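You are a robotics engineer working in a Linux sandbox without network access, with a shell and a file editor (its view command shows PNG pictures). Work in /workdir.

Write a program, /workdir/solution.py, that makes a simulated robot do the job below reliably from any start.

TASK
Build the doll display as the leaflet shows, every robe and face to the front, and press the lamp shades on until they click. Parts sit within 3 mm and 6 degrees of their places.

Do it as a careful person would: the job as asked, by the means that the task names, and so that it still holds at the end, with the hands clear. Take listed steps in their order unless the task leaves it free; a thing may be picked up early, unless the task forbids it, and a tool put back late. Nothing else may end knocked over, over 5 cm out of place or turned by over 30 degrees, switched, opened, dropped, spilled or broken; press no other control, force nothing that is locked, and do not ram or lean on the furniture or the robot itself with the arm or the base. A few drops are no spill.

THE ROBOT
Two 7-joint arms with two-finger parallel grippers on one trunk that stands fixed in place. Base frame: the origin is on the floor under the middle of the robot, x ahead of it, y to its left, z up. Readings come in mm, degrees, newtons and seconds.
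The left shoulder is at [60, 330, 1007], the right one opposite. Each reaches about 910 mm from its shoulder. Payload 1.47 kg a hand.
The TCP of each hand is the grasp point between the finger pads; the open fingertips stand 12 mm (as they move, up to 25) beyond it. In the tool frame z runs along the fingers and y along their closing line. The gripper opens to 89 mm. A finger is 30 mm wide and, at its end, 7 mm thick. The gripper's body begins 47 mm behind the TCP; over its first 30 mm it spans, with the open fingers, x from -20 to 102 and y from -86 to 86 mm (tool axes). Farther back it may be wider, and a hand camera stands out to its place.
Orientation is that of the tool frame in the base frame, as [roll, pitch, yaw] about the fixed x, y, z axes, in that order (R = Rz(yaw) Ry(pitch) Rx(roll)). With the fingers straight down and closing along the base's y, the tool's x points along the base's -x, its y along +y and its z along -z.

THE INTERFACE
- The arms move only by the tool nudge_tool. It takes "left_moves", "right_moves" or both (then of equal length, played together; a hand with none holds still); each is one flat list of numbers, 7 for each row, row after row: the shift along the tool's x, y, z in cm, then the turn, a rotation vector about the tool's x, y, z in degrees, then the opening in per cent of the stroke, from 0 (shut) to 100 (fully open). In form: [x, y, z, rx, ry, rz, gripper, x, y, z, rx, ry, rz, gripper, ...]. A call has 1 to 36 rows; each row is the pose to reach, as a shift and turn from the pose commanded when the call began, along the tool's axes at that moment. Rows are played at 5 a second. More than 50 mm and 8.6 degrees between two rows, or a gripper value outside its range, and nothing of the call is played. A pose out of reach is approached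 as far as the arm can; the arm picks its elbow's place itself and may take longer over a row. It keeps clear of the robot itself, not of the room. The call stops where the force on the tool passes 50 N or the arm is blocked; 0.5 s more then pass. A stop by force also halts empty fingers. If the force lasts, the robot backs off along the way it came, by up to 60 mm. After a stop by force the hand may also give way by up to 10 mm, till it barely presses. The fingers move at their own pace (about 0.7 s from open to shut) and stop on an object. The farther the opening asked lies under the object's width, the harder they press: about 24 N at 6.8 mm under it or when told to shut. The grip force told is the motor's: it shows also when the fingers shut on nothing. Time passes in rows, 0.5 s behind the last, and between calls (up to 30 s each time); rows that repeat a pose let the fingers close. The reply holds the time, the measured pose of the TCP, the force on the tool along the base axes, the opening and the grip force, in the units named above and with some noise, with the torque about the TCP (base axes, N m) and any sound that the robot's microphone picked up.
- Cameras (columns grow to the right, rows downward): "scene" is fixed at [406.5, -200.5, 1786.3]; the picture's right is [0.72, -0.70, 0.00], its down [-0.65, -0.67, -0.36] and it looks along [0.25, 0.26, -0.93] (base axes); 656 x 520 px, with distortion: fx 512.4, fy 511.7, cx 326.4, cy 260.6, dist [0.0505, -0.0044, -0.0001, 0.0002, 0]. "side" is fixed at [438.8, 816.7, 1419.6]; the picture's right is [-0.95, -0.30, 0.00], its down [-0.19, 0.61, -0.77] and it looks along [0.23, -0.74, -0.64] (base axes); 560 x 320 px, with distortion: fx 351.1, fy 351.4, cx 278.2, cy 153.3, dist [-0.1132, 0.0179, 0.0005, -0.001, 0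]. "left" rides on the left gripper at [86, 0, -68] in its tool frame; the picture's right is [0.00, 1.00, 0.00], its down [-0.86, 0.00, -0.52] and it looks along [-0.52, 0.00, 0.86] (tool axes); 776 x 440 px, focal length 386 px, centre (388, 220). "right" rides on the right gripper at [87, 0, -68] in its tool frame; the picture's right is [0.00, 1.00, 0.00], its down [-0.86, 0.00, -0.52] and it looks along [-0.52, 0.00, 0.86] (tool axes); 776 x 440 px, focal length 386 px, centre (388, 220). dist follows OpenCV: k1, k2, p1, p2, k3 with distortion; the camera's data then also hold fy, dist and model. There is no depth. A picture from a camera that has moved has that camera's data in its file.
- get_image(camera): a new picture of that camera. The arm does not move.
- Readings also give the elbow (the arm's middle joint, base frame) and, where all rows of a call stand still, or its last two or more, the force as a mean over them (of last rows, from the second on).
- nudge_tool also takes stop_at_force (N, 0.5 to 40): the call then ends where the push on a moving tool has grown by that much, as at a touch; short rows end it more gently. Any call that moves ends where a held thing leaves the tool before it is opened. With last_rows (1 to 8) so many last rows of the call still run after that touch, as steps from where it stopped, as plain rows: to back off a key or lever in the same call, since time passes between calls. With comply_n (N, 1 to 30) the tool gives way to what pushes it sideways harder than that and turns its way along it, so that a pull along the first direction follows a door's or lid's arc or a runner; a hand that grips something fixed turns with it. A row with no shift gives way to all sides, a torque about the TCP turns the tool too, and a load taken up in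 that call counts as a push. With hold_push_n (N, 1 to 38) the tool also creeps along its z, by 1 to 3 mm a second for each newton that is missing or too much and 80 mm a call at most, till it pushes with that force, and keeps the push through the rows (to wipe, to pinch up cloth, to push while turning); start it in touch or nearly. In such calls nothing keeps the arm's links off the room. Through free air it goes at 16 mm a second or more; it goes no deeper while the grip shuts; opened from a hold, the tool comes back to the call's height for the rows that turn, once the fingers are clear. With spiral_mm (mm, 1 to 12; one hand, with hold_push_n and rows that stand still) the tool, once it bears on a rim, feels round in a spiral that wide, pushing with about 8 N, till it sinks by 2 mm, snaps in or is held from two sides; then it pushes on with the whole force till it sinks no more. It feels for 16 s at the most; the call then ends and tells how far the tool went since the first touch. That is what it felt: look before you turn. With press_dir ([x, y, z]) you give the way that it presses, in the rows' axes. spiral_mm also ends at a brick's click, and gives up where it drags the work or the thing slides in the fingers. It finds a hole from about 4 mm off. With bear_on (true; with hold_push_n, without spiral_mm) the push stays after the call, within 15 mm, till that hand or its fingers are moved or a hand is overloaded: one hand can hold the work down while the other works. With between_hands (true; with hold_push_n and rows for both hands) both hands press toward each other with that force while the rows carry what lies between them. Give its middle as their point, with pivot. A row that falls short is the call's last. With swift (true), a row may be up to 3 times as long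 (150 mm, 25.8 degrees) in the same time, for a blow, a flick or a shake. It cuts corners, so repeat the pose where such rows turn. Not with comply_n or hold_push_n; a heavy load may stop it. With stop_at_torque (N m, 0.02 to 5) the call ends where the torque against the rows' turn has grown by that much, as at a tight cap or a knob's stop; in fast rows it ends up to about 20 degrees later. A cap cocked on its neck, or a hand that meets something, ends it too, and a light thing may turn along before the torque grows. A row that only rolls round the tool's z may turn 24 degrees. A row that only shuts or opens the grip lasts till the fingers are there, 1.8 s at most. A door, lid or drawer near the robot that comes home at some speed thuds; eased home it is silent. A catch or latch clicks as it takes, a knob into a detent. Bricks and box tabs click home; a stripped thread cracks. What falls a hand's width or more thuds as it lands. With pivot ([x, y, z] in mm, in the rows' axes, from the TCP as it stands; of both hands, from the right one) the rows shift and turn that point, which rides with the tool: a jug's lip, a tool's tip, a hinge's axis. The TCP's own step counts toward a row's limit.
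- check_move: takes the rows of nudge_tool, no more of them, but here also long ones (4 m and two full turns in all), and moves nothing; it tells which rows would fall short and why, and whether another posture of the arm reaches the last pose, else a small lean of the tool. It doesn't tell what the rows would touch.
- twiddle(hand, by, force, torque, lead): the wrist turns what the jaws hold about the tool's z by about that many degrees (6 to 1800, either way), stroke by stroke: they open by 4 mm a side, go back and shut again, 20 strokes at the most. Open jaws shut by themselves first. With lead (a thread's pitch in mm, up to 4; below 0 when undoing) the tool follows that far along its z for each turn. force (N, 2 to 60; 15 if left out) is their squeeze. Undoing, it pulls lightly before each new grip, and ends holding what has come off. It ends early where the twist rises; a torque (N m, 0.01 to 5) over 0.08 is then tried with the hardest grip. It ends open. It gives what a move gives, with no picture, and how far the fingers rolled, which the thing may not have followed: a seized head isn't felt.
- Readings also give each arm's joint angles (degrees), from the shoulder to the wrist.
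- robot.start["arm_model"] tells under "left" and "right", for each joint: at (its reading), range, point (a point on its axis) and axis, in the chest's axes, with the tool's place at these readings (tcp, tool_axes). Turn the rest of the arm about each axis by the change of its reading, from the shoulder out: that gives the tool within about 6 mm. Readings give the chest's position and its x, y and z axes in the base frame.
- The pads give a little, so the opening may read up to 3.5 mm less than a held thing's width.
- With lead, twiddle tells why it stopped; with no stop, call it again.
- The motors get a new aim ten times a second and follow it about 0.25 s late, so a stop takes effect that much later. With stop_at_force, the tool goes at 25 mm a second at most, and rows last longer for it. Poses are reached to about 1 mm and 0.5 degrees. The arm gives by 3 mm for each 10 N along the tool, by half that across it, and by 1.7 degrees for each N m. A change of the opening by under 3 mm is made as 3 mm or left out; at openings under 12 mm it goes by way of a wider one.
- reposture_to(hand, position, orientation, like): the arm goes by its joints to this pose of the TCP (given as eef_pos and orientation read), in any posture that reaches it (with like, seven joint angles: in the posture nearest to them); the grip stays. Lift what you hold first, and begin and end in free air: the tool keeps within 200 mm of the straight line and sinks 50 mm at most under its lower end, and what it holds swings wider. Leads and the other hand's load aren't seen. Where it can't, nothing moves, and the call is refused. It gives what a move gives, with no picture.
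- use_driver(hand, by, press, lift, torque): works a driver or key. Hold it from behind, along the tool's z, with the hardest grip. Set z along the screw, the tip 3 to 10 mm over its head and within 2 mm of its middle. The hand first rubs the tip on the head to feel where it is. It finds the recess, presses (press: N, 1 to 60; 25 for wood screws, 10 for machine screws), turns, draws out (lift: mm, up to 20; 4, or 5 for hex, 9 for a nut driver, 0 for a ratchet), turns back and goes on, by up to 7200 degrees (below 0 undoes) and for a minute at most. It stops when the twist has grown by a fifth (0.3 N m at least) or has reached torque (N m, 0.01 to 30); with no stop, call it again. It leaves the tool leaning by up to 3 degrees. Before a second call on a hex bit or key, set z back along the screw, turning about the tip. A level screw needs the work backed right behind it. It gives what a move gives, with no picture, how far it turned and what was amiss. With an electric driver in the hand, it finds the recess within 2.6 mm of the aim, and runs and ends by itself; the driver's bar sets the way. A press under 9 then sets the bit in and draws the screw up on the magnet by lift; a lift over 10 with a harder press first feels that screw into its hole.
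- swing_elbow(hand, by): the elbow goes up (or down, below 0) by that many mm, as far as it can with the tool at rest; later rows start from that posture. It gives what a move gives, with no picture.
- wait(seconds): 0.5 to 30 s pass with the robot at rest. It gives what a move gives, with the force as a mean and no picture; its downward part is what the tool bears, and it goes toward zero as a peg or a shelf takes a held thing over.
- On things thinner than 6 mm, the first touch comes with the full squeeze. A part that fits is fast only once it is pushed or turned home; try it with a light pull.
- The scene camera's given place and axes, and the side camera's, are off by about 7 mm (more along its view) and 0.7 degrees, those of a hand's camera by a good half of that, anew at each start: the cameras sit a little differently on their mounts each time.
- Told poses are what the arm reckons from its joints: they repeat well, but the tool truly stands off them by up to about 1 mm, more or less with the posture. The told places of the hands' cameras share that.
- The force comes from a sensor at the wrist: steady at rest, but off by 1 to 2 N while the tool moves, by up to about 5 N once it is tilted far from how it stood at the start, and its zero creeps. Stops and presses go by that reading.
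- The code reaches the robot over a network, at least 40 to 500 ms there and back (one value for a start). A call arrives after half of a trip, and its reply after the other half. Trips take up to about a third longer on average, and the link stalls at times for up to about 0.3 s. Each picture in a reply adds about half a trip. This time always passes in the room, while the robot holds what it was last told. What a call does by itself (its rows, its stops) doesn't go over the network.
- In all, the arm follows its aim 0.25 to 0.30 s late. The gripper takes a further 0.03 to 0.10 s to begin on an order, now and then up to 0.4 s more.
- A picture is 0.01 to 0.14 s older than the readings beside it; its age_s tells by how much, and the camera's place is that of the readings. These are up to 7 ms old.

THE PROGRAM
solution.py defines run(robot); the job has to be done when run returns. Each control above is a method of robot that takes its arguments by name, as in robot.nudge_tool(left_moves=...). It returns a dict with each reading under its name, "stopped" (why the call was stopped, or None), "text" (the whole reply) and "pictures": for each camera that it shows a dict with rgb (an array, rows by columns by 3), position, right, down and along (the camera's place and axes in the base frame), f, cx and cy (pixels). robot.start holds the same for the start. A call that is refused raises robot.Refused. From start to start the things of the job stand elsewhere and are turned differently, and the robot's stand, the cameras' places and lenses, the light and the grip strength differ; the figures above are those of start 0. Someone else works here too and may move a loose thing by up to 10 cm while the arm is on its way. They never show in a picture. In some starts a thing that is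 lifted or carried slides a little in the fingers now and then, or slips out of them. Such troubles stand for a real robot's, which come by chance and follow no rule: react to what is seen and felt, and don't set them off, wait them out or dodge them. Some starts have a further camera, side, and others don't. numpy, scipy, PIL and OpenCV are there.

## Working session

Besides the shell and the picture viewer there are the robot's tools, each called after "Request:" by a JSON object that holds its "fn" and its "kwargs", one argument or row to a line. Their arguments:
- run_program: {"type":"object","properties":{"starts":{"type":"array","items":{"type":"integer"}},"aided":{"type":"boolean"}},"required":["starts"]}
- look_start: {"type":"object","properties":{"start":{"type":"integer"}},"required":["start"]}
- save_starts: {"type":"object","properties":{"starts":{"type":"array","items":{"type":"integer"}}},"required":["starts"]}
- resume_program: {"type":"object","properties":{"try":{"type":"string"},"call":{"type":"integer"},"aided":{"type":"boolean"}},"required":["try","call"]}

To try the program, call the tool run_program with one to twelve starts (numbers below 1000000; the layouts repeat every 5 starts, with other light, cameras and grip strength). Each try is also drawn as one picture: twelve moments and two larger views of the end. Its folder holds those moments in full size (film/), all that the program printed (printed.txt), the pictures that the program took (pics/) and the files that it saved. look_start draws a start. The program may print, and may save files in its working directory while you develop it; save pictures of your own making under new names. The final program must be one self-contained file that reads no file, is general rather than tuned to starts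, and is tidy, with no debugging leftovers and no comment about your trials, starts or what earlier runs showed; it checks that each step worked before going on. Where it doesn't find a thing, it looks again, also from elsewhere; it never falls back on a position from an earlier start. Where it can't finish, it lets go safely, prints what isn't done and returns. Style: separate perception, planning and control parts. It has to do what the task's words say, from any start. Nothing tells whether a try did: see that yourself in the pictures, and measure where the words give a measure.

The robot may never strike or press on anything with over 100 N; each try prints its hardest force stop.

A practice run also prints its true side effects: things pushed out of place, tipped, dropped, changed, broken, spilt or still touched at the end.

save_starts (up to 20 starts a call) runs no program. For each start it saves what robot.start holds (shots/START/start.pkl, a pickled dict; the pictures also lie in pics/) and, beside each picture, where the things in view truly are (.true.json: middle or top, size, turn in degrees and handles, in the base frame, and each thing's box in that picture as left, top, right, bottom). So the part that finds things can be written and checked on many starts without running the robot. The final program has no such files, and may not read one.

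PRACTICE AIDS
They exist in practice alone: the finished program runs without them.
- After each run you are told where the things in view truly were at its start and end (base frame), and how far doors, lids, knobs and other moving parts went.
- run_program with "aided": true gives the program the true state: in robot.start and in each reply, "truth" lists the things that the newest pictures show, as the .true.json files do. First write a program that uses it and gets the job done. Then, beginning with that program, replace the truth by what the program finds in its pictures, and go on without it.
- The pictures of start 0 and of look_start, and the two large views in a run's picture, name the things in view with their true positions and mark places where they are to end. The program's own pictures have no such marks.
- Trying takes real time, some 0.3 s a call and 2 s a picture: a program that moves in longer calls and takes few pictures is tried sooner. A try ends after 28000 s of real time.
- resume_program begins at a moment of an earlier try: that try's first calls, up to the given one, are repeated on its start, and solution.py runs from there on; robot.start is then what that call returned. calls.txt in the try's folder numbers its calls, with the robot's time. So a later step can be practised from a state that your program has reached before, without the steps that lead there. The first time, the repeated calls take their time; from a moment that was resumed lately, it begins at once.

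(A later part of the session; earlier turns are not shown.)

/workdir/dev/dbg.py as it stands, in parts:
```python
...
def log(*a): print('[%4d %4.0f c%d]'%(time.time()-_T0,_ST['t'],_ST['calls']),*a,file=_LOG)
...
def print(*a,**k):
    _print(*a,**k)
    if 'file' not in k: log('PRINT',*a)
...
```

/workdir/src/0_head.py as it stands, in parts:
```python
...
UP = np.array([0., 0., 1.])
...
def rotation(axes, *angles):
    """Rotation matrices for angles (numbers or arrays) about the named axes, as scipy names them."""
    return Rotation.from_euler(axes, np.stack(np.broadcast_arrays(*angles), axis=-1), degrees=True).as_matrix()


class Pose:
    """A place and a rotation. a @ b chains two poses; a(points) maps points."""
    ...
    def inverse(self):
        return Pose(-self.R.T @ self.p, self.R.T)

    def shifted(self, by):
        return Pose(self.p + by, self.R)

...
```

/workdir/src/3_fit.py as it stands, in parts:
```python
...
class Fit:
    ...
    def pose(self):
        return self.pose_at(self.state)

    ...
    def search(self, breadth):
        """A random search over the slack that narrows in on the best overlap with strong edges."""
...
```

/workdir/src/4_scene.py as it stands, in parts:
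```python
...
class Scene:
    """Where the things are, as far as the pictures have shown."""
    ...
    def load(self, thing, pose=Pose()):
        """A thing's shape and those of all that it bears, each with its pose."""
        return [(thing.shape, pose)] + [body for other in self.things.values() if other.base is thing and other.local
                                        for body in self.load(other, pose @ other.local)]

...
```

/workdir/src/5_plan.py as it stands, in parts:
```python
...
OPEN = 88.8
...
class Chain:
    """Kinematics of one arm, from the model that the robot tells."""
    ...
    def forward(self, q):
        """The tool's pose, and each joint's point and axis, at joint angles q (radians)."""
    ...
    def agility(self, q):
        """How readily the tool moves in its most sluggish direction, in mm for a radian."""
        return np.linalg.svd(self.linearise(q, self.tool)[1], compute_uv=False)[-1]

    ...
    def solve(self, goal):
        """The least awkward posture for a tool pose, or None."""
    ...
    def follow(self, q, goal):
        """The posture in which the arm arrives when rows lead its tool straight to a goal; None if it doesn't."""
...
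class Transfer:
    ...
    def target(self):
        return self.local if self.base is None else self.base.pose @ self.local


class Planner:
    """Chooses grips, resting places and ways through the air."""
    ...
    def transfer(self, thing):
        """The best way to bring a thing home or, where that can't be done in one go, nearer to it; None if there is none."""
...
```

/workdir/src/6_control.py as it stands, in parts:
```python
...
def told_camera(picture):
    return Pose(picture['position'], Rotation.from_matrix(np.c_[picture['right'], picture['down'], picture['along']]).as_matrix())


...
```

```bash
cd /workdir && cat dev/lib2.py; cat > dev/lib3.py <<'E'
exec(open('/workdir/dev/lib2.py').read())
class A:
    def __init__(s,st,h):
        s.hand=h; s.chain=Chain(st,h); s.width=OPEN
        s.pose=Pose(st[h+'_eef_pos'],rotation('xyz',*st[h+'_orientation'])); s.joints=np.radians(st[h+'_joint angles'])
def ht(R): return round(np.degrees(np.arctan2(R[0,1],-R[1,1]))),round(np.degrees(np.arcsin(R[2,0])))
def state(run,c):
    import glob
    S=pickle.load(open(glob.glob('/workdir/runs/%s*/state_c%d.pkl'%(run,c))[0],'rb')); sc=Scene(); arms=[A(S['start'],h) for h in('left','right')]
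    for n,(base,loc,v) in S['things'].items():
        t=sc.things[n]; t.base={**sc.things,'left':arms[0],'right':arms[1]}.get(base); t.local=loc and Pose(*loc); vars(t).update(v)
    return sc,arms,Planner(sc,arms),S['start']
E
cat > /tmp/a.py <<'E'
exec(open('/workdir/dev/lib3.py').read())
np.set_printoptions(precision=1,suppress=True)
sc,arms,pl,st=state('029_start33',53)
print(st['arm_model']['left'])
t=sc.things['step']; tr=pl.transfer(t); ch=tr.arm.chain
goal=(tr.target@tr.grip).shifted(10*UP)
for q in (ch.follow(tr.posture,goal),ch.solve(goal)):
    tool,pts,ax=ch.forward(q); print(np.degrees(q),ch.agility(q)); print(pts[3:],np.round(ax[3:]*100))
for n in ('right leaf','left leaf','middle leaf'):
    l=sc.things[n]; print(n,l.pose([(0,-42.5,154.5),(0,42.5,154.5)]))
E
OMP_NUM_THREADS=1 python3 /tmp/a.py
```

```text
import glob, pickle, json, sys, time, os
for f in sorted(glob.glob('/workdir/src/[0-9]*.py')): exec(open(f).read())
np.set_printoptions(precision=2,suppress=True,linewidth=170)
_s=open('/workdir/dev/devlib.py').read()
exec(_s[_s.index('RUNS='):_s.index("exec(open('/workdir/dev/kitp.py')")])
def mounts(f='/workdir/dev/m_cam.pkl'): return {k:Pose(*v) for k,v in pickle.load(open(f,'rb')).items()}
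def getview(run,tag,M=None):
    d=load(run,tag); h='r' if tag[0]=='r' else 'l'
    return View(d['pic'],told(d['pic'])@NOM.inverse(),NOM if M is None else M[run[0],h],d['w'])
{'at': [37.71, -21.21, -15.28, 120.56, -5.61, 79.85, -155.36], 'range': [[-175.0, 175.0], [-116.0, 118.0], [-175.0, 175.0], [-3.0, 181.0], [-175.0, 175.0], [-95.0, 178.0], [-175.0, 175.0]], 'point': [[60.0, 330.0, 0.0], [60.0, 330.0, 0.0], [-23.8, 394.8, 273.2], [22.0, 376.9, 291.5], [344.5, 238.9, 308.0], [344.5, 238.9, 308.0], [414.0, 207.5, 211.2]], 'axis': [[0.0, 0.0, -1.0], [0.6116, 0.7911, 0.0], [0.2862, -0.2212, -0.9323], [0.3956, 0.9134, -0.0953], [-0.897, 0.4066, 0.1735], [0.413, 0.9107, 0.0009], [-0.0028, 0.0003, 1.0]], 'slides': [False, False, False, False, False, False, False], 'tcp': [414.4, 207.5, 61.4], 'tool_axes': [[-1.0, -0.0042, -0.0028], [-0.0042, 1.0, -0.0003], [0.0028, -0.0003, -1.0]]}
[ -9.6  75.4  46.4  49.9   0.5  58.8 -88.2] 44.92103454806411
[[ 355.   341.6 1045.9]
 [ 684.1  241.5  975.2]
 [ 684.1  241.5  975.2]
 [ 757.1  168.2  908.3]] [[  7.  71. -70.]
 [-84.  42.  35.]
 [  6.  70. -71.]
 [  3.  71.  71.]]
[ -5.4  72.   35.2  49.6  13.5  59.4 -93. ] 44.90166655152759
[[ 353.6  327.7 1056.7]
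 [ 683.9  236.9  979.7]
 [ 683.9  236.9  979.7]
 [ 757.1  168.2  908.3]] [[ 10.  83. -55.]
 [-85.  36.  39.]
 [ -2.  71. -71.]
 [  3.  71.  71.]]
right leaf [[775.7 255.9 900.4]
 [692.8 274.9 900.2]]
left leaf [[799.2 358.8 900.4]
 [716.3 377.5 900.3]]
middle leaf [[789.1 314.8 900.4]
 [706.3 333.8 900.2]]
```

```bash
cd /workdir && cat > /tmp/a.py <<'E'
exec(open('/workdir/dev/lib3.py').read())
from PIL import Image
ims=[]
for s in (0,1,2,3,4,5,6,7):
    st=pickle.load(open(f'/workdir/shots/{s}/start.pkl','rb'))
    if 'side' not in st['pictures']: continue
    P=st['pictures']['side']; im=cv2.resize(np.ascontiguousarray(P['rgb']),None,fx=2,fy=2,interpolation=cv2.INTER_CUBIC)
    cam=told_camera(P); K=np.array([[P['f'],0,P['cx']],[0,P.get('fy',P['f']),P['cy']],[0,0,1]])
    def pr(x): return 2*cv2.projectPoints(cam.inverse()(x).reshape(-1,1,3),np.zeros(3),np.zeros(3),K,np.array(P['dist'],float))[0][:,0]
    ch=Chain(st,'left'); tool,pts,ax=ch.forward(np.radians(st['left_joint angles']))
    w=pts[5]; back=ax[4]*np.sign(ax[4]@(pts[3]-w))
    for d in range(-100,101,20): cv2.circle(im,tuple(pr(w+d*ax[5])[0].astype(int)),2,(255,0,0) if d>0 else (0,0,255),-1)
    for d in range(0,300,20): cv2.circle(im,tuple(pr(w+d*back)[0].astype(int)),2,(0,200,0),-1)
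    for d in range(0,300,20): cv2.circle(im,tuple(pr(tool((0,0,-d)))[0].astype(int)),2,(200,200,0),-1)
    ims.append(im); print(s,st['left_joint angles'],im.shape)
Image.fromarray(np.vstack([cv2.resize(i,(1120,640)) for i in ims[:2]])).save('/tmp/a.png')
E
OMP_NUM_THREADS=1 python3 /tmp/a.py
```

```text
0 [39.3, -14.7, -14.3, 123.5, -3.8, 70.8, -153.3] (640, 1120, 3)
1 [52.8, -25.3, -27.2, 117.5, -11.3, 85.4, -151.2] (640, 1120, 3)
2 [37.1, -24.4, -16.7, 128.3, -7.1, 75.3, -156.4] (640, 1120, 3)
3 [37.7, -19.5, -14.4, 115.6, -4.8, 83.4, -155.3] (640, 1120, 3)
4 [84.9, -35.9, -48.0, 117.9, -25.9, 88.2, -136.2] (640, 1120, 3)
5 [36.2, -24.4, -15.4, 120.7, -6.4, 83.1, -157.1] (640, 1120, 3)
6 [38.9, -17.2, -14.5, 118.6, -4.4, 78.2, -154.0] (640, 1120, 3)
7 [37.8, -21.5, -16.3, 128.7, -6.2, 72.0, -155.5] (640, 1120, 3)
```

View /tmp/a.png

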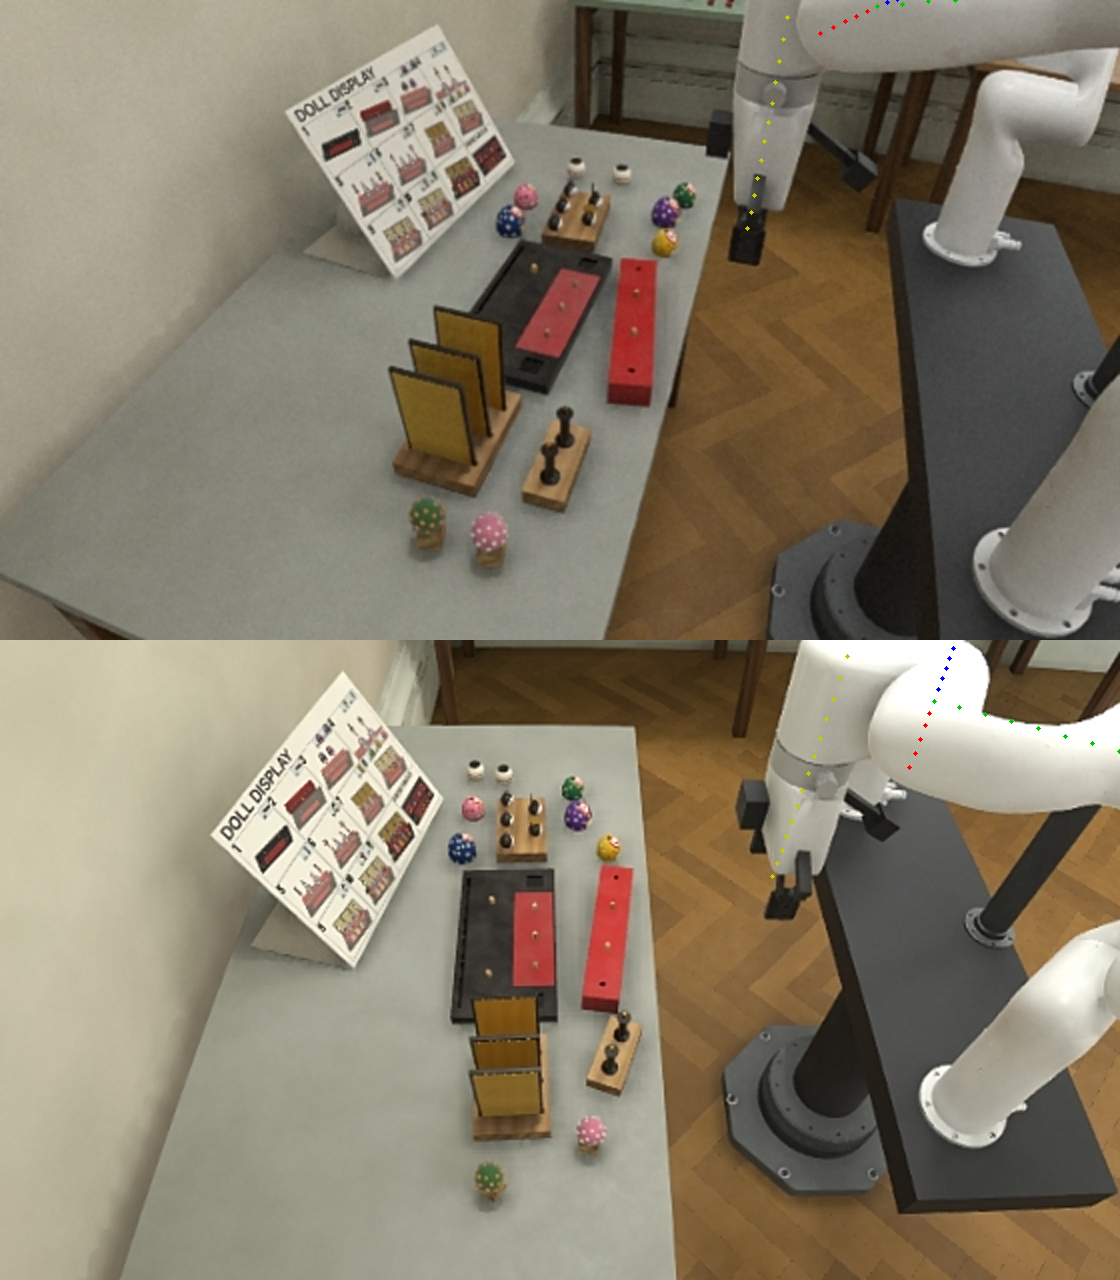

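```bash
cd /workdir && cat src/1_solids.py
```

```text
def ring(radius, z, at=(0, 0), count=40):
    """A closed level circle, counter-clockwise."""
    angle = np.linspace(0, 2 * np.pi, count + 1)
    return np.c_[at[0] + radius * np.cos(angle), at[1] + radius * np.sin(angle), np.full(count + 1, z)]


FACINGS = unit(np.concatenate([ring(np.cos(e), np.sin(e), count=16)[:-1] for e in np.radians([-60, -30, 0, 15, 30, 60])]
                              + [[UP, -UP]]))
ANY, DARK, LIGHT, RED = np.zeros(3), unit([-1, -1, -1]), unit([1, 1, 1]), unit([2, -1, -1])


class Solid:
    """A convex piece. tone: the colour direction in which its outline stands out (None: it isn't traced)."""

    def __init__(self, points, paint=None, tone=ANY):
        self.points, self.paint, self.tone = np.asarray(points, float), paint, tone
        self.centre = (self.points.min(0) + self.points.max(0)) / 2
        self.radius = np.linalg.norm(self.points - self.centre, axis=1).max()
        self.normals = FACINGS
        if len(self.points) <= 40:
            self.normals = np.unique(ConvexHull(self.points).equations[:, :3].round(5), axis=0)
        self.offsets = (self.points @ self.normals.T).max(0)

    def distance(self, points):
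        return (points @ self.normals.T - self.offsets).max(-1)

    def crossing(self, origins, ways, grow=0.):
        """How far along their ways lines enter and leave the piece, grown by so many mm."""
        rate = ways @ self.normals.T
        at = (self.offsets + grow - origins @ self.normals.T) / np.where(np.abs(rate) < 1e-9, 1e-9, rate)
        return np.where(rate <= -1e-9, at, -np.inf).max(-1), np.where(rate > -1e-9, at, np.inf).min(-1)

    def surface(self, spacing):
        """Points spread over the piece's faces, and the normals there."""
        hull, random = ConvexHull(self.points), np.random.default_rng(0)
        corners = self.points[hull.simplices]
        area = np.cumsum(np.linalg.norm(np.cross(corners[:, 1] - corners[:, 0], corners[:, 2] - corners[:, 0]), axis=1)) / 2
        faces = np.searchsorted(area, np.arange(0, area[-1], spacing ** 2))
        return np.einsum('nk,nkc->nc', random.dirichlet([1, 1, 1], len(faces)), corners[faces]), hull.equations[faces, :3]


class Mark:
    """A painted edge or a rim. Seen from outside, the side that has the tone lies left of its points' way.

    It shows where the sine of the viewing angle is over grazing.
    """

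    def __init__(self, points, normals, tone, grazing=0.25):
        self.points, self.tone, self.grazing = np.asarray(points, float), tone, grazing
        self.normals = np.broadcast_to(unit(normals), self.points.shape)


class Shape:
    """Solids and marks. white tells which points of the surface are painted over in white."""

    def __init__(self, solids, marks=(), white=None):
        self.solids, self.marks, self.white = list(solids), list(marks), white
        self.points = np.concatenate([piece.points for piece in self.solids + self.marks])
        self.centre = (self.points.min(0) + self.points.max(0)) / 2
        self.radius = np.linalg.norm(self.points - self.centre, axis=1).max()
        self.height = self.points[:, 2].max()

    def distance(self, points):
        return np.min([solid.distance(points) for solid in self.solids], axis=0)

    def hides(self, pose, eye, points, grow=0., own=None):
        """Which points the shape hides from the eye.

        For the shape's own outline, own names each point's piece; it is also lost before another of its paint.
        """
        back = pose.inverse()
        eye, points = back(eye), back(points)
        rays, length, hidden = unit(points - eye), np.linalg.norm(points - eye, axis=1), np.zeros(len(points), bool)
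        to = self.centre - eye
        if not np.any(to @ to - (rays @ to) ** 2 < (self.radius + 2) ** 2):
            return hidden
        own = np.full(len(points), -1) if own is None else own
        paints = np.array([solid.paint for solid in self.solids] + [''] * (len(self.marks) + 1))[own]
        for index, solid in enumerate(self.solids):
            to = solid.centre - eye
            near = (to @ to - (rays @ to) ** 2 < (solid.radius + 2) ** 2) & (own != index)
            if near.any():
                alike = paints[near] == solid.paint
                enter, leave = solid.crossing(eye, rays[near], np.where(alike, 0.1, grow)[:, None])
                hidden[near] |= (enter < leave) & (leave > 0) & (alike | (enter < length[near] - 0.5))
        return hidden

    @cached_property
    def spots(self):
        """Some 200 points of the painted outer surface: places, normals and paints."""
        solids = [solid for solid in self.solids if solid.paint]
        spacing = np.sqrt(sum(ConvexHull(solid.points).area for solid in solids) / 240)
        samples = [solid.surface(spacing) for solid in solids]
        points, normals = (np.concatenate(part) for part in zip(*samples))
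        paints = np.repeat([PAINTS.index(solid.paint) for solid in solids], [len(places) for places, _ in samples])
        if self.white:
            paints[self.white(points)] = PAINTS.index('white')
        outer = self.distance(points + 0.2 * normals) > -0.6
        return points[outer], normals[outer], paints[outer]


def assembly(bodies):
    """One shape from several, each at its pose."""
    return Shape([Solid(pose(solid.points), solid.paint, solid.tone) for shape, pose in bodies for solid in shape.solids],
                 [Mark(pose(mark.points), mark.normals @ pose.R.T, mark.tone, mark.grazing)
                  for shape, pose in bodies for mark in shape.marks])


def lathe(profile, paint=None, tone=ANY, at=(0, 0), count=40):
    return Solid(np.concatenate([ring(r, z, at, count)[:-1] for r, z in profile]), paint, tone)


def arc(radius, z, rise, start=-87, end=87):
    """The profile of an upright ellipsoid between two latitudes."""
    return [(radius * np.cos(e), z + rise * np.sin(e)) for e in np.radians(np.linspace(start, end, (end - start) // 8))]


def box(x, y, z, paint=None, tone=ANY):
    return Solid(list(itertools.product(x, y, z)), paint, tone)


def frame(x, y, z, tone):
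    """A level rectangle whose inside has the tone."""
    return Mark([(x[i], y[j], z) for i, j in ((0, 0), (1, 0), (1, 1), (0, 1), (0, 0))], UP, tone)


def lacquered(x, y, z, tone):
    """The outline of a glossy box. A side that is seen at a grazing angle mirrors the table, so its upper edge shows."""
    corners, marks = frame(x, y, 0, tone).points, []
    for a, b in zip(corners, corners[1:]):
        outward = np.cross(b - a, UP)
        marks += [Mark(np.linspace(a, b, 7) + z[1] * UP, -outward, tone, -0.2), Mark(np.linspace(a, b, 7) + z[0] * UP, outward, tone, 0.3)]
    return marks


def motif(radius, z, rise, half, tone):
    """A mark on an ellipsoid's front, from the (longitude, latitude) of its right half, taken upward."""
    whole = np.radians([(-a, e) for a, e in half[::-1]] + half)
    a, e = (np.interp(np.arange(0, len(whole) - 0.9, 0.2), np.arange(len(whole)), v) for v in whole.T)
    ways = np.c_[-np.cos(e) * np.cos(a), -np.cos(e) * np.sin(a), np.sin(e)]
    return Mark(ways * [radius, radius, rise] + [0, 0, z], ways / [radius, radius, rise], tone)
```

```bash
cd /workdir && cat src/3_fit.py
```

```text
# ------------------------------------------------------------------------------------------------ perception

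# Each paint's looks beside the table's grey: (red - green) and (blue - green) over brightness, and log brightness.
SWATCHES = [('grey', 0, 0, 0), ('grey', 0, 0, -0.35), ('black', 0.05, -0.02, -0.8), ('black', 0.1, -0.08, -1.4),
            ('white', 0.03, -0.01, 0.4), ('white', 0.07, -0.07, 0.15), ('red', 0.68, 0.02, 0), ('red', 0.62, 0, -0.7),
            ('red', 0.42, 0, 0.25), ('pink', 0.38, 0.11, 0.2), ('pink', 0.33, 0.1, -0.25), ('wood', 0.24, -0.22, 0.05),
            ('wood', 0.28, -0.24, -0.55), ('gold', 0.28, -0.44, -0.3), ('gold', 0.2, -0.45, 0.25), ('yellow', 0.21, -0.64, 0.1),
            ('blue', -0.15, 0.45, -0.5), ('purple', 0.25, 0.52, -0.3), ('green', -0.42, -0.3, -0.5)]
PAINTS = sorted({paint for paint, *_ in SWATCHES})
UNSEEN, EXPLAINED = len(PAINTS), len(PAINTS) + 1


def in_workspace(points):
    """Whether points lie over the part of the table that the arms can work on."""
    return np.all((points[..., :2] > (485, -560)) & (points[..., :2] < (930, 660)), axis=-1)


class View:
    """A hand camera's picture. The camera's axes are x right, y down and z along; the fingers ride in front of it."""

    def __init__(self, picture, tool, mount, width):
        self.picture, self.tool, self.width = picture, tool, width
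        self.rgb = np.asarray(picture['rgb'], np.float32)
        self.f, self.centre = picture['f'], np.array([picture['cx'], picture['cy']]) - 0.5
        self.size = np.array(self.rgb.shape[1::-1])
        self.camera, self.riders = tool @ mount, [(fingers_shape(round(width, 1)), tool)]

    def remounted(self, mount):
        return View(self.picture, self.tool, mount, self.width)

    def shows(self, point, border=0):
        return (point - self.camera.p) @ self.camera.R[:, 2] > 20 and self.contains(self.project(point), border)

    def project(self, points):
        local = (points - self.camera.p) @ self.camera.R
        return self.centre + self.f * local[..., :2] / np.maximum(local[..., 2:], 1.)

    def at_height(self, pixels, z):
        flat = (pixels - self.centre) / self.f
        rays = np.c_[flat, np.ones(len(flat))] @ self.camera.R.T
        return self.camera.p + rays * ((z - self.camera.p[2]) / np.minimum(rays[:, 2], -1e-3))[:, None]

    def contains(self, pixels, border=3):
        return np.all((pixels > border) & (pixels < self.size - 1 - border), axis=-1)

    def sample(self, pixels):
        grid = pixels.astype(np.float32)
        return cv2.remap(self.rgb, grid[..., 0], grid[..., 1], cv2.INTER_LINEAR, borderMode=cv2.BORDER_REPLICATE)

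    def cover(self, shape, pose, grow=2):
        """The pixels that a shape covers."""
        mask = np.zeros(self.rgb.shape[:2], np.uint8)
        for solid in shape.solids:
            outline = cv2.convexHull(self.project(pose(solid.points)).clip(-9999, 9999).astype(np.int32))
            cv2.fillConvexPoly(mask, outline, 1)
        return cv2.dilate(mask, np.ones((2 * grow + 1,) * 2, np.uint8)) > 0

    @cached_property
    def paints(self):
        """Each pixel's paint, judged against the grey of the table. The wooden floor counts as grey."""
        pixels = np.mgrid[4:self.size[0]:8, 4:self.size[1]:8].reshape(2, -1).T
        colours = self.rgb[pixels[:, 1], pixels[:, 0]]
        plain = (np.ptp(colours, axis=1) < 0.25 * colours.max(1)) & (colours.max(1) > 90)
        table = plain & in_workspace(self.at_height(pixels, TABLE))
        grey = np.median(colours[table], axis=0) if table.sum() > 30 else np.full(3, 140.)
        relative = (cv2.blur(self.rgb, (3, 3)) + 2) / grey.astype(np.float32)
        red, green, blue = cv2.split(relative)
        bright = np.maximum(np.maximum(red, green), blue)
        warm, cool, level = (red - green) / bright, (blue - green) / bright, np.log(bright)
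        nearest = np.argmin([(warm - w) ** 2 + (cool - c) ** 2 + 0.1 * (level - l) ** 2 for _, w, c, l in SWATCHES], axis=0)
        paints = np.array([PAINTS.index(paint) for paint, *_ in SWATCHES], np.uint8)[nearest]
        wood = np.argwhere(paints == PAINTS.index('wood'))
        paints[tuple(wood[~in_workspace(self.at_height(wood[:, ::-1], TABLE))].T)] = PAINTS.index('grey')
        for shape, pose in self.riders:
            paints[self.cover(shape, pose)] = UNSEEN
        return paints

    def paint_at(self, paints, points):
        pixels = self.project(points)
        inside = self.contains(pixels, 0)
        u, v = np.moveaxis(np.rint(pixels * inside[..., None]).astype(int), -1, 0)
        return np.where(inside, paints[v, u], UNSEEN)

    def unexplained(self, bodies):
        """The paints without those that the given shapes account for."""
        paints = self.paints.copy()
        for shape, pose in bodies:
            paints[self.cover(shape, pose) & np.isin(paints, shape.spots[2])] = EXPLAINED
        return paints


def likeness(shape, places, turns, views, images):
    """For each pose, how well the paints in the views agree with the shape's and end at its outline (1 at best)."""
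    points, normals, paints = shape.spots
    credit = np.tile(0.5 * np.isin(np.arange(EXPLAINED + 1), paints), (len(points), 1))
    credit[np.arange(len(points)), paints] = 1
    points, normals = points @ turns.transpose(0, 2, 1) + places[:, None], normals @ turns.transpose(0, 2, 1)
    total = seen = 0
    for view, image in zip(views, images):
        if not view.contains(view.project(places), -100).any():
            continue
        facing = np.einsum('hnc,hc->hn', normals, unit(view.camera.p - points[:, 0]))
        found, around = (view.paint_at(image, points + margin * normals) for margin in (0, 9))
        rim, facing = np.abs(facing) < 0.3, np.maximum(facing, 0)
        spill = np.sum(rim * (around == paints), axis=1) / (rim.sum(1) + 1)
        weight = facing * (found != UNSEEN) / facing.sum(1, keepdims=True)
        total = total + np.sum(weight * (credit[np.arange(len(paints)), found] - 0.7 * spill[:, None]), axis=1)
        seen = seen + weight.sum(1)
    return total / np.maximum(seen, 0.6)


def spread(pixels, spacing):
    """Even samples along a polyline, as (segment, share of it); those at its sharp corners are left out."""
    steps = np.diff(pixels, axis=0)
    lengths = np.linalg.norm(steps, axis=1)
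    ends = np.r_[0, np.cumsum(lengths)]
    at = np.arange(spacing / 2, min(ends[-1], 6000), spacing)
    segment, before, after = (np.clip(np.searchsorted(ends, at + d) - 1, 0, len(steps) - 1) for d in (0, -1.5, 1.5))
    smooth = np.sum(unit(steps[before]) * unit(steps[after]), axis=1) > 0.6
    return segment[smooth], ((at - ends[segment]) / np.maximum(lengths[segment], 1e-9))[smooth]


class Outline:
    """The edges of a shape that a view should show: points on the shape, outward normals in the picture, tones."""

    def __init__(self, shape, pose, view, blockers=(), spacing=3.):
        rows, first, eye = [np.zeros((0, 9))], 0, view.camera.p
        everywhere = pose(shape.points)
        for index, piece in enumerate(shape.solids + shape.marks):
            start, first = first, first + len(piece.points)
            points = everywhere[start:first]
            if piece.tone is None or ((points - eye) @ view.camera.R[:, 2]).min() < 10:
                continue
            pixels = view.project(points)
            if isinstance(piece, Solid):
                order = cv2.convexHull(pixels.astype(np.float32), clockwise=True, returnPoints=False)[:, 0]
                order, facing = np.r_[order, order[0]], np.ones(len(points), bool)
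            else:
                order = np.arange(len(points))
                facing = np.sum(piece.normals @ pose.R.T * unit(eye - points), axis=1) > piece.grazing
                if not facing.any():
                    continue
            segment, share = spread(pixels[order], spacing)
            a, b = order[segment], order[segment + 1]
            way = unit(pixels[b] - pixels[a])
            rows.append(np.c_[start + a, start + b, share, -way[:, 1], way[:, 0], np.full(len(a), index),
                              np.tile(piece.tone, (len(a), 1))][facing[a]])
        rows = np.concatenate(rows)
        a, b, share = rows[:, 0].astype(int), rows[:, 1].astype(int), rows[:, 2:3]
        points = shape.points[a] * (1 - share) + shape.points[b] * share
        world = pose(points)
        seen = view.contains(view.project(world))
        seen[seen] &= ~shape.hides(pose, eye, world[seen], -0.8, rows[seen, 5].astype(int))
        for other, other_pose in list(blockers) + [rider for rider in view.riders if rider[0] is not shape]:
            seen[seen] &= ~other.hides(other_pose, eye, world[seen], 0.8)
        self.view, self.points, self.rows = view, points[seen], rows[seen]
        self.normals, self.tones = rows[seen, 3:5], rows[seen, 6:]
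        self.allowance = max(1., 0.45 * view.f / np.linalg.norm(pose(shape.centre) - eye))  # pixels that an edge may be off

    def across(self, pose):
        """Where the points fall, in pixels along their normals."""
        return np.sum(self.view.project(pose(self.points)) * self.normals, axis=1)

    def edge_strength(self, pose, reach):
        """How strong an edge of the right tone lies at each half pixel along each normal."""
        offsets = np.arange(-reach, reach + 0.01, 0.5)
        lines = self.view.project(pose(self.points))[:, None] + offsets[:, None] * self.normals[:, None]
        sideways = self.normals[:, None, ::-1] * [1, -1]
        colours = sum(self.view.sample(lines + k * sideways) for k in (-1, 0, 1)) / 3
        inward = -2 * gaussian_filter1d(colours, 1.2, axis=1, order=1)
        size = np.linalg.norm(inward, axis=2)
        toned = np.einsum('nsc,nc->ns', inward, self.tones)
        return np.where(self.tones.any(1)[:, None], np.clip(2.5 * toned, 0, size), size)


def nearest_edges(strength, reach, width):
    """Offset (px) and strength of the most telling edge on each search line."""
    offsets = np.arange(-reach, reach + 0.01, 0.5)
    before, here, after = strength[:, :-2], strength[:, 1:-1], strength[:, 2:]
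    merit = np.where((here > before) & (here >= after), here / (here + 12) * np.exp(-(offsets[1:-1] / width) ** 2 / 2), 0)
    best = merit.argmax(1)[:, None]
    before, here, after = (np.take_along_axis(v, best, 1)[:, 0] for v in (before, here, after))
    shift = np.clip(0.25 * (before - after) / np.minimum(before - 2 * here + after, -1e-6), -0.25, 0.25)
    return offsets[best[:, 0] + 1] + shift, np.where(merit.max(1) > 0, here, 0)


class Fit:
    """The pose at which a shape's edges lie on those in the views.

    slack is how far the guess may be off, along and about the given axes, with turns about a point of the shape.
    score is the share of the edge samples that were met, count their number.
    """

    def __init__(self, shape, guess, views, slack, blockers=(), axes=np.eye(3), pivot=None):
        self.guess, self.slack, self.axes, self.blockers = guess, np.array(slack, float), axes, blockers
        self.sights = [(shape, view) for view in views]
        self.pivot = guess(shape.centre if pivot is None else pivot)
        self.state = np.zeros(len(slack))
        for breadth in (1., 0.25):
            self.search(breadth)
        for width in (2., 1.2, 0.7):
            self.refine(width)

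    @property
    def pose(self):
        return self.pose_at(self.state)

    def pose_at(self, state):
        move = state * self.slack
        return self.guess.turned(self.axes @ move[3:6], self.pivot).shifted(self.axes @ move[:3])

    def sighted_at(self, state):
        """The pose to be drawn in each view."""
        return [self.pose_at(state)] * len(self.sights)

    def linearise(self, spacing):
        """The outlines with their poses, and how their samples move with the state."""
        steps = np.r_[np.zeros((1, len(self.state))), 1e-3 * np.eye(len(self.state))]
        outlines, slopes = [], [np.zeros((0, len(self.state)))]
        for (shape, view), poses in zip(self.sights, zip(*(self.sighted_at(self.state + step) for step in steps))):
            outline = Outline(shape, poses[0], view, self.blockers, spacing * max(1., shape.radius / 70))
            if len(outline.points):
                places = np.array([outline.across(pose) for pose in poses])
                outlines.append((outline, poses[0]))
                slopes.append(1e3 * (places[1:] - places[0]).T)
        return outlines, np.concatenate(slopes)

    def search(self, breadth):
        """A random search over the slack that narrows in on the best overlap with strong edges."""
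        outlines, slopes = self.linearise(4.5)
        if not outlines:
            return
        extent = breadth * np.percentile(np.linalg.norm(slopes, axis=1), 90)
        reach = int(np.clip(1.5 * extent + 3, 4, 90))
        strength = np.concatenate([outline.edge_strength(pose, reach) for outline, pose in outlines])
        strength = (strength / (strength + 12)).astype(np.float32)
        strength[:, [0, -1]] = 0
        random, lines = np.random.default_rng(0), np.arange(len(strength))
        tries, scatter = np.zeros((1, 6)), 0.7 * breadth
        for count in (1500, 600, 600, 600):
            tries = np.r_[tries, random.choice(tries, count) + scatter * random.normal(size=(count, 6))]
            blur = max(1., 0.25 * extent * scatter / breadth)
            table = gaussian_filter1d(maximum_filter1d(strength, 2 * int(blur) + 1, axis=1), blur, axis=1)
            columns = np.clip(np.rint(2 * (tries @ slopes.T + reach)), 0, 4 * reach).astype(int)
            merit = table[lines, columns].mean(1) - 0.004 * np.sum((tries + self.state) ** 2, axis=1)
            tries, scatter = tries[np.argsort(-merit)[:20]], 0.35 * scatter
        self.state = self.state + tries[0]

    def refine(self, width):
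        """A robust least-squares step onto the edges within about width pixels."""
        self.outlines, slopes = self.linearise(3.)
        self.score = self.count = 0
        if not self.outlines:
            return
        strength = np.concatenate([outline.edge_strength(pose, 6) for outline, pose in self.outlines])
        offsets, strength = nearest_edges(strength, 6, 1.5 * width)
        step = np.zeros(len(self.state))
        for _ in range(5):
            weights = strength ** 2 / (strength ** 2 + 100) / (1 + ((offsets - slopes @ step) / width) ** 2) ** 2
            normal = slopes.T @ (weights[:, None] * slopes) + np.eye(len(step))
            step = np.linalg.solve(normal, slopes.T @ (weights * offsets) - self.state)
        self.state = self.state + step
        allowed = np.concatenate([np.full(len(outline.points), outline.allowance) for outline, _ in self.outlines])
        met = (np.abs(offsets - slopes @ step) < allowed) & (strength > 4)
        self.score, self.count = met.mean(), int(met.sum())
        self.spread = self.slack * np.sqrt(np.diag(np.linalg.inv(normal)))


def simplest_fit(shape, guess, views, slack, *details):
    """Like Fit, but a thing is taken to have shifted or turned much only where that explains the views better."""
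    fits = {}
    for shifted, turned in itertools.product((0.12, 1), repeat=2):
        fit = Fit(shape, guess, views, np.repeat([shifted, turned], 3) * slack, *details)
        fits[fit] = fit.score - 0.025 * (shifted + turned)
    return max(fits, key=fits.get)


class MountFit(Fit):
    """A camera's mount, refined on its own fingers and on a thing that it saw from several places."""

    def __init__(self, hand_view, shape, guess, views):
        self.guess, self.pivot, self.axes, self.blockers = guess, guess.p, np.eye(3), ()
        self.slack, self.state = np.array([4, 4, 4, 0.1, 0.1, 1, 2, 2, 2, 0.5, 0.5, 0.5]), np.zeros(12)
        self.sights = [(hand_view.riders[0][0], hand_view)] * 3 + [(shape, view) for view in views]
        for width in (3., 2., 2., 1.2, 0.7, 0.7):
            self.refine(width)
        self.mount = hand_view.camera @ self.error(self.state)

    def error(self, state):
        move = (state * self.slack)[6:]
        return Pose(move[:3], rotation('xyz', *move[3:]))

    def sighted_at(self, state):
        back, poses = self.error(state).inverse(), [Pose()] * 3 + [self.pose_at(state)] * (len(self.sights) - 3)
        return [view.camera @ back @ view.camera.inverse() @ pose for (_, view), pose in zip(self.sights, poses)]


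def fingers_view(views):
    """A view in the tool frame in which the background of several pictures is washed out, and the mount that fits it."""
    picture = dict(views[0].picture, rgb=np.percentile([view.rgb for view in views], 75, axis=0))
    view = View(picture, Pose(), views[0].tool.inverse() @ views[0].camera, views[0].width)
    for slack in (7, 2):
        seen = Fit(view.riders[0][0], Pose(), [view], [slack] * 3 + [0.5] * 3, pivot=view.camera.p).pose
        view = view.remounted(seen.inverse() @ view.camera)
    return view


def best_spin(shape, pose, views, blockers):
    """The pose turned about its own axis so that the shape's edges agree best with the views."""
    def merit(turned):
        outlines = [Outline(shape, turned, view, blockers, 2.) for view in views]
        strength = np.concatenate([[]] + [o.edge_strength(turned, 2)[:, 2:-2].max(1) for o in outlines if len(o.points)])
        return np.sum(strength / (strength + 15) - 0.4)
    best = max((pose @ Pose.upright((0, 0, 0), spin) for spin in range(0, 360, 8)), key=merit)
    return best if merit(best) > merit(pose) + 4 else pose


def propose(shape, views, known, level, lying, count=3):
    """Likely poses of a shape, best first, from the paints that the known shapes leave unexplained.

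    Its lowest point is sought near the given level: either upright, or lying in any way.
    """
    random, images = np.random.default_rng(0), [view.unexplained(known) for view in views]
    main = np.bincount(shape.spots[2]).argmax()
    seeds = np.concatenate([view.at_height(2. * np.argwhere(image[::2, ::2] == main)[:, ::-1],
                                           level + (12 if lying else shape.centre[2]))
                            for view, image in zip(views, images)])
    seeds = seeds[in_workspace(seeds)]
    if not len(seeds):
        return []
    cells = np.unique(np.rint(seeds[:, :2] / 4), axis=0) * 4
    # A try is x and y of the middle, height of the lowest point, heading, lean and spin.
    tries = np.c_[random.choice(cells, 2500), np.full(2500, level), random.uniform(0, 360, (2500, 3)) * [1, 0.5 * lying, lying]]
    scatter = np.array([0.4 * shape.radius] * 2 + [12 * lying, 40, 25 * lying, 60 * lying])
    corners = shape.points[ConvexHull(shape.points).vertices][::1 + len(shape.points) // 300] - shape.centre
    for _ in range(6):
        turns = rotation('ZYZ', *tries[:, 3:].T)
        places = np.c_[tries[:, :2], np.maximum(tries[:, 2], level) - (turns[:, 2] @ corners.T).min(1)] - turns @ shape.centre
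        merit = likeness(shape, places, turns, views, images) * in_workspace(tries)
        order, leaders = np.argsort(-merit), []
        while len(order) and len(leaders) < count + 2:
            near = np.linalg.norm(tries[order, :2] - tries[order[0], :2], axis=1) < min(shape.radius, 30)
            leaders.append(order[near][:6])
            order = order[~near]
        best = [(merit[group[0]], Pose(places[group[0]], turns[group[0]])) for group in leaders]
        tries = tries[np.concatenate(leaders)]
        tries = np.r_[tries, random.choice(tries, 700) + scatter * random.normal(size=(700, 6))]
        scatter = 0.55 * scatter
    return [pose for merit, pose in best[:count] if merit > 0.35]
```

```bash
cd /workdir && cat > dev/sc.py <<'E'
# sc.py run-prefix... : score statistics of tracked fits by kind
import sys,glob,re,numpy as np,collections
D=collections.defaultdict(list)
for r in sys.argv[1:]:
  for f in glob.glob('/workdir/runs/%s*/log.txt'%r):
    for l in open(f):
        m=re.search(r'  fit (.*?) (held)? \[.*?\] (OK|FAIL) ([\d.]+)/(\d+)',l)
        if m: D[(m[1].split()[-1] if 'head' not in m[1] else m[1].split()[-2],m[2] or '')].append((float(m[4]),int(m[5])))
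for k in sorted(D):
    a=np.array(D[k]); print(*k,len(a),'score',np.percentile(a[:,0],[0,2,10,50]).round(2),'count',np.percentile(a[:,1],[0,10,50]).round())
E
python3 dev/sc.py 029; grep -h FAIL runs/029*/log.txt | sed -E 's/  +/ /g' | cut -c1-140; grep -n "tree" runs/029_start30/log.txt | grep "fit\|look" | tail -8 | sed -E 's/  +/ /g' | cut -c1-150
```

```text
bare  27 score [0.74 0.74 0.76 0.82] count [83. 84. 92.]
bare held 27 score [0.85 0.85 0.85 0.92] count [110. 111. 119.]
body  97 score [0.02 0.76 0.87 0.93] count [  4. 165. 197.]
body held 59 score [0.85 0.85 0.87 0.91] count [194. 226. 240.]
crowned  15 score [0.77 0.78 0.82 0.85] count [108. 110. 115.]
crowned held 15 score [0.78 0.79 0.8  0.84] count [124. 125. 134.]
dais  104 score [0.55 0.63 0.82 0.95] count [ 46. 116. 200.]
hatted  15 score [0.85 0.86 0.9  0.94] count [ 97. 102. 107.]
hatted held 15 score [0.93 0.93 0.94 0.97] count [136. 138. 144.]
leaf  81 score [0.75 0.77 0.8  0.94] count [181. 201. 271.]
leaf held 47 score [0.77 0.8  0.86 0.91] count [355. 414. 473.]
shade  30 score [0.89 0.9  0.94 0.99] count [158. 161. 181.]
shade held 30 score [0.85 0.89 0.94 0.98] count [172. 183. 196.]
stem  50 score [0.97 0.98 0.98 1.  ] count [52. 54. 58.]
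stem held 30 score [0.94 0.95 0.95 1.  ] count [ 90.  98. 109.]
step  57 score [0.73 0.74 0.83 0.93] count [ 88. 133. 169.]
step held 50 score [0.85 0.85 0.91 0.95] count [ 97. 106. 112.]
tree  21 score [0.57 0.57 0.57 0.67] count [132. 135. 158.]
tree held 14 score [0.6  0.61 0.63 0.68] count [175. 187. 202.]
[ 660 618 c348] fit dais [84] FAIL 0.55/46 d [-1. -0.6 0.2] [ 0. 0. -0.] at [715.2 64.3 740.2] [ 0. 0. -2.3] TRUE d[-0.2 -0.3] foot 740 yaw 
[ 660 618 c348] fit dais [84] FAIL 0.55/46 d [-1. -0.6 0.2] [ 0. 0. -0.] at [715.2 64.3 740.2] [ 0. 0. -2.3] TRUE d[-0.2 -0.3] foot 740 yaw 
[1025 966 c559] fit green tree [134] FAIL 0.57/164 d [-0.1 0.1 0. ] [-0. 0. -0.] at [696.1 458.7 740. ] [-0. 0. 16.] 
[1026 966 c559] fit green tree [134] FAIL 0.57/164 d [-0.1 0.1 0. ] [-0. 0. -0.] at [696.1 458.7 740. ] [-0. 0. 16.] 
[1183 1079 c620] fit green tree [148] FAIL 0.59/172 d [-0.7 -0.3 0.3] [ 0. 0. -0.] at [695.9 458.5 740.3] [ 0. 0. 15.8] 
[1183 1079 c620] fit green tree [148] FAIL 0.59/172 d [-0.7 -0.3 0.3] [ 0. 0. -0.] at [695.9 458.5 740.3] [ 0. 0. 15.8] 
[1327 1191 c681] fit green tree [162] FAIL 0.57/165 d [-0. -0.1 0. ] [ 0. -0. 0.] at [695.9 458.8 740. ] [ 0. -0. 15.1] 
[1327 1191 c681] fit green tree [162] FAIL 0.57/165 d [-0. -0.1 0. ] [ 0. -0. 0.] at [695.9 458.8 740. ] [ 0. -0. 15.1] 
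[ 476 406 c260] fit purple body [56] FAIL 0.02/4 d [ 0. -0. -0.] [-0. 0. -0.] at [ 594.1 -247.8 740. ] [-0. 0. -2.9] 
[ 476 406 c260] fit purple body [56] FAIL 0.02/4 d [ 0. -0. -0.] [-0. 0. -0.] at [ 594.1 -247.8 740. ] [-0. 0. -2.9] 
520:[1025 966 c559] fit green tree [134] FAIL 0.57/164 d [-0.1 0.1 0. ] [-0. 0. -0.] at [696.1 458.7 740. ] [-0. 0. 16.] 
521:[1026 966 c559] fit green tree [134] FAIL 0.57/164 d [-0.1 0.1 0. ] [-0. 0. -0.] at [696.1 458.7 740. ] [-0. 0. 16.] 
561:[1179 1074 c617] fit green tree [147] OK 0.67/135 d [ 0.8 -0.1 -0. ] [0. 0.1 0.7] at [696.6 458.8 740. ] [ 0. 0.1 15.8] 
563:[1183 1079 c620] fit green tree [148] FAIL 0.59/172 d [-0.7 -0.3 0.3] [ 0. 0. -0.] at [695.9 458.5 740.3] [ 0. 0. 15.8] 
564:[1183 1079 c620] fit green tree [148] FAIL 0.59/172 d [-0.7 -0.3 0.3] [ 0. 0. -0.] at [695.9 458.5 740.3] [ 0. 0. 15.8] 
604:[1323 1186 c678] fit green tree [161] OK 0.65/132 d [0.1 0.1 0. ] [-0. 0. 0.2] at [696. 458.9 740. ] [-0. 0. 15.] 
606:[1327 1191 c681] fit green tree [162] FAIL 0.57/165 d [-0. -0.1 0. ] [ 0. -0. 0.] at [695.9 458.8 740. ] [ 0. -0. 15.1] 
607:[1327 1191 c681] fit green tree [162] FAIL 0.57/165 d [-0. -0.1 0. ] [ 0. -0. 0.] at [695.9 458.8 740. ] [ 0. -0. 15.1] 
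```

```bash
cd /workdir && cat dev/crop.py | head -30; python3 dev/show.py 029_start30 "134:green tree" 1 1 && cp /tmp/a.png /tmp/b.png; python3 dev/crop.py 029_start30 134,148 280 150 500 370 4 2 "green tree"
```

```text
# crop.py run n,n,.. x0 y0 x1 y1 scale cols [name]
__name__='x'; exec(open('/workdir/dev/show.py').read())
run=sys.argv[1]; F=fits(run); x0,y0,x1,y1=map(int,sys.argv[3:7]); z=float(sys.argv[7]); cols=int(sys.argv[8]); name=sys.argv[9] if len(sys.argv)>9 else ''; ims=[]
for n in map(int,sys.argv[2].split(',')):
    v=vload(run,n); sc=scene_of(v); it={}
    for nm,ns,p,R,s in F:
        if n in ns and name in nm and (nm not in it or ns[-1]==n): it[nm]=(Outline(sc.things[nm].shape,Pose(p,R),v,sc.bodies(sc.things[nm])),Pose(p,R))
    ims.append(draw(v,list(it.values()),z)[int(y0*z):int(y1*z),int(x0*z):int(x1*z)].copy()); cv2.putText(ims[-1],str(n),(5,25),0,.8,(0,255,255),2)
while len(ims)%cols: ims.append(0*ims[0])
cv2.imwrite('/tmp/a.png',np.vstack([np.hstack(ims[i:i+cols]) for i in range(0,len(ims),cols)]))
```

View /tmp/a.png

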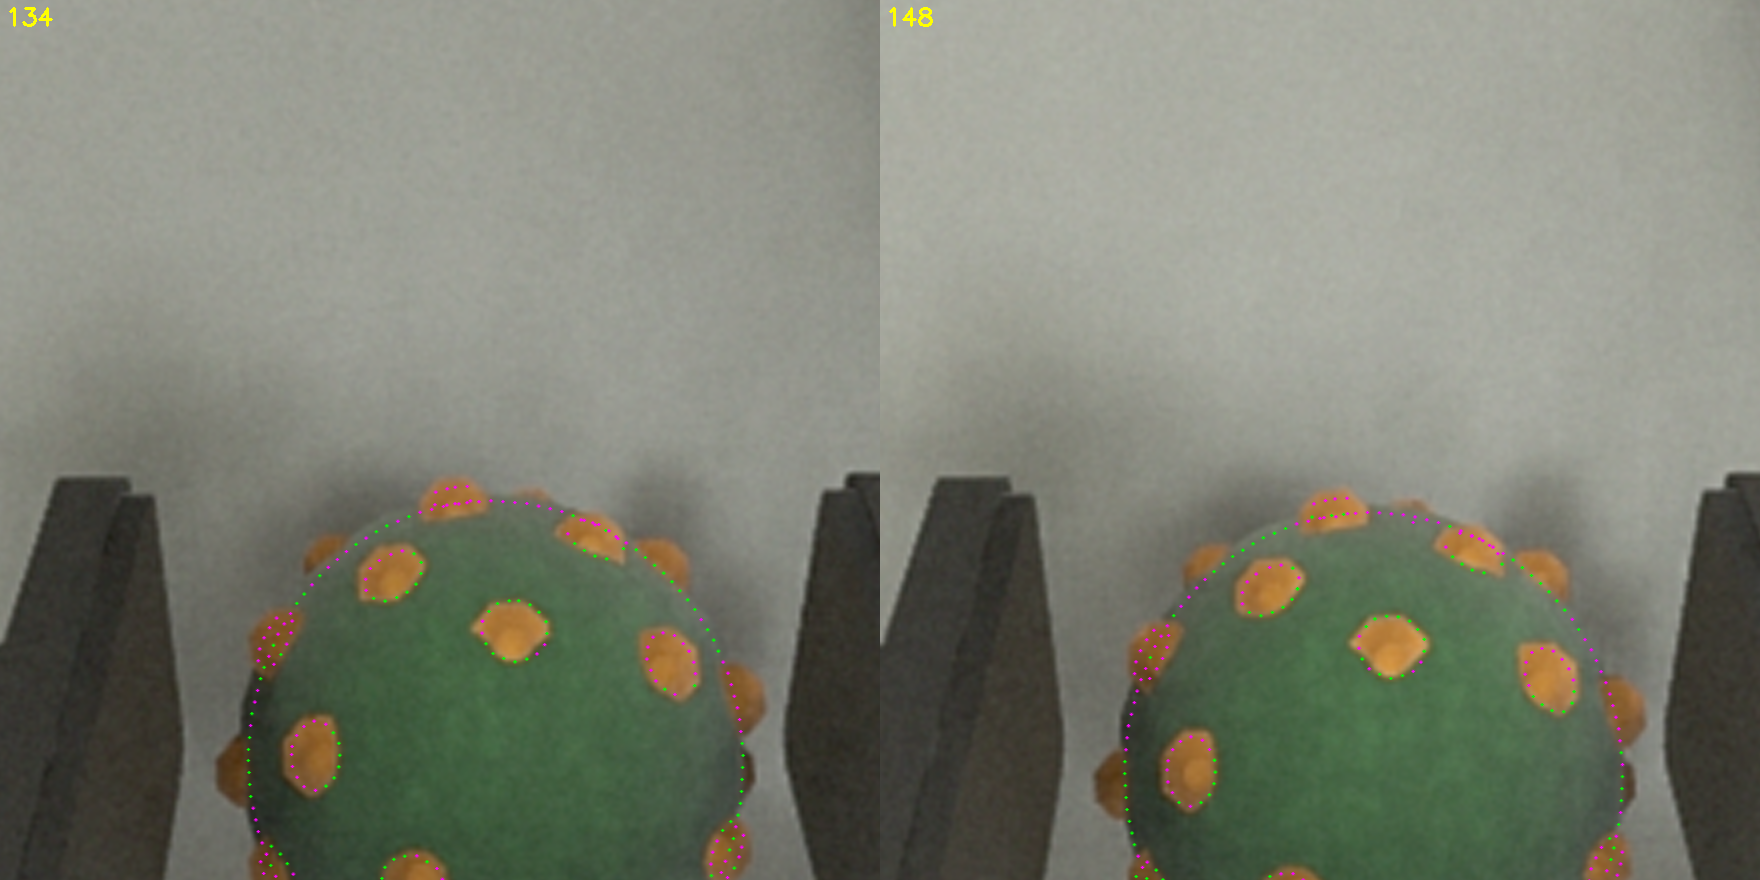

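```bash
cd /workdir && grep -n -i -E "thud|left the|slip|slid|isn't in the fingers|no longer" runs/*/log.txt | sed -E 's/  +/ /g' | cut -c1-330 | head -20
```

```text
(no output)
```

```bash
cd /workdir && grep -l -i -E "thud|left the|slip|slid|isn't in the fingers|no longer" runs/*/*.txt; grep -h -i -E "thud|left the|slip|slid|isn't in the fingers|no longer" runs/*/*.txt | sed -E 's/  +/ /g' | cut -c1-400 | head; grep -h "heard" runs/*/log.txt | sed -E 's/.*heard/heard/' | cut -c1-50 | sort | uniq -c | sort -rn | head; ls runs | tr '\n' ' '
```

```text
runs/008_start0/printed.txt
 stop stopped in row 4 (right hand): the held thing left the tool;
     12 heard: snap
      2 heard: snap | stopped in row 23 (right hand): FORC
      1 heard: snap | stops so far: 1
      1 heard: snap | stopped in row 26 (right hand): FORC
      1 heard: snap | stopped in row 21 (left hand): FORCE
      1 heard: snap | stopped in row 20 (left hand): FORCE
002_start0 003_start0 004_start0 005_start1 006_start2 006_start3 006_start4 007_start0 008_start0 009_start1 010_start1 011_start1 012_start1 013_start1 014_start1 015_start1 016_start1 017_start1 018_start1 019_start1 020_start1 021_start1 022_start1 023_start1 024_start1 025_start0 025_start1 026_start0 027_start0 028_start20 028_start21 028_start22 028_start23 028_start24 028_start25 028_start26 028_start27 028_start28 028_start29 029_start30 029_start31 029_start32 029_start33 029_start34 
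```

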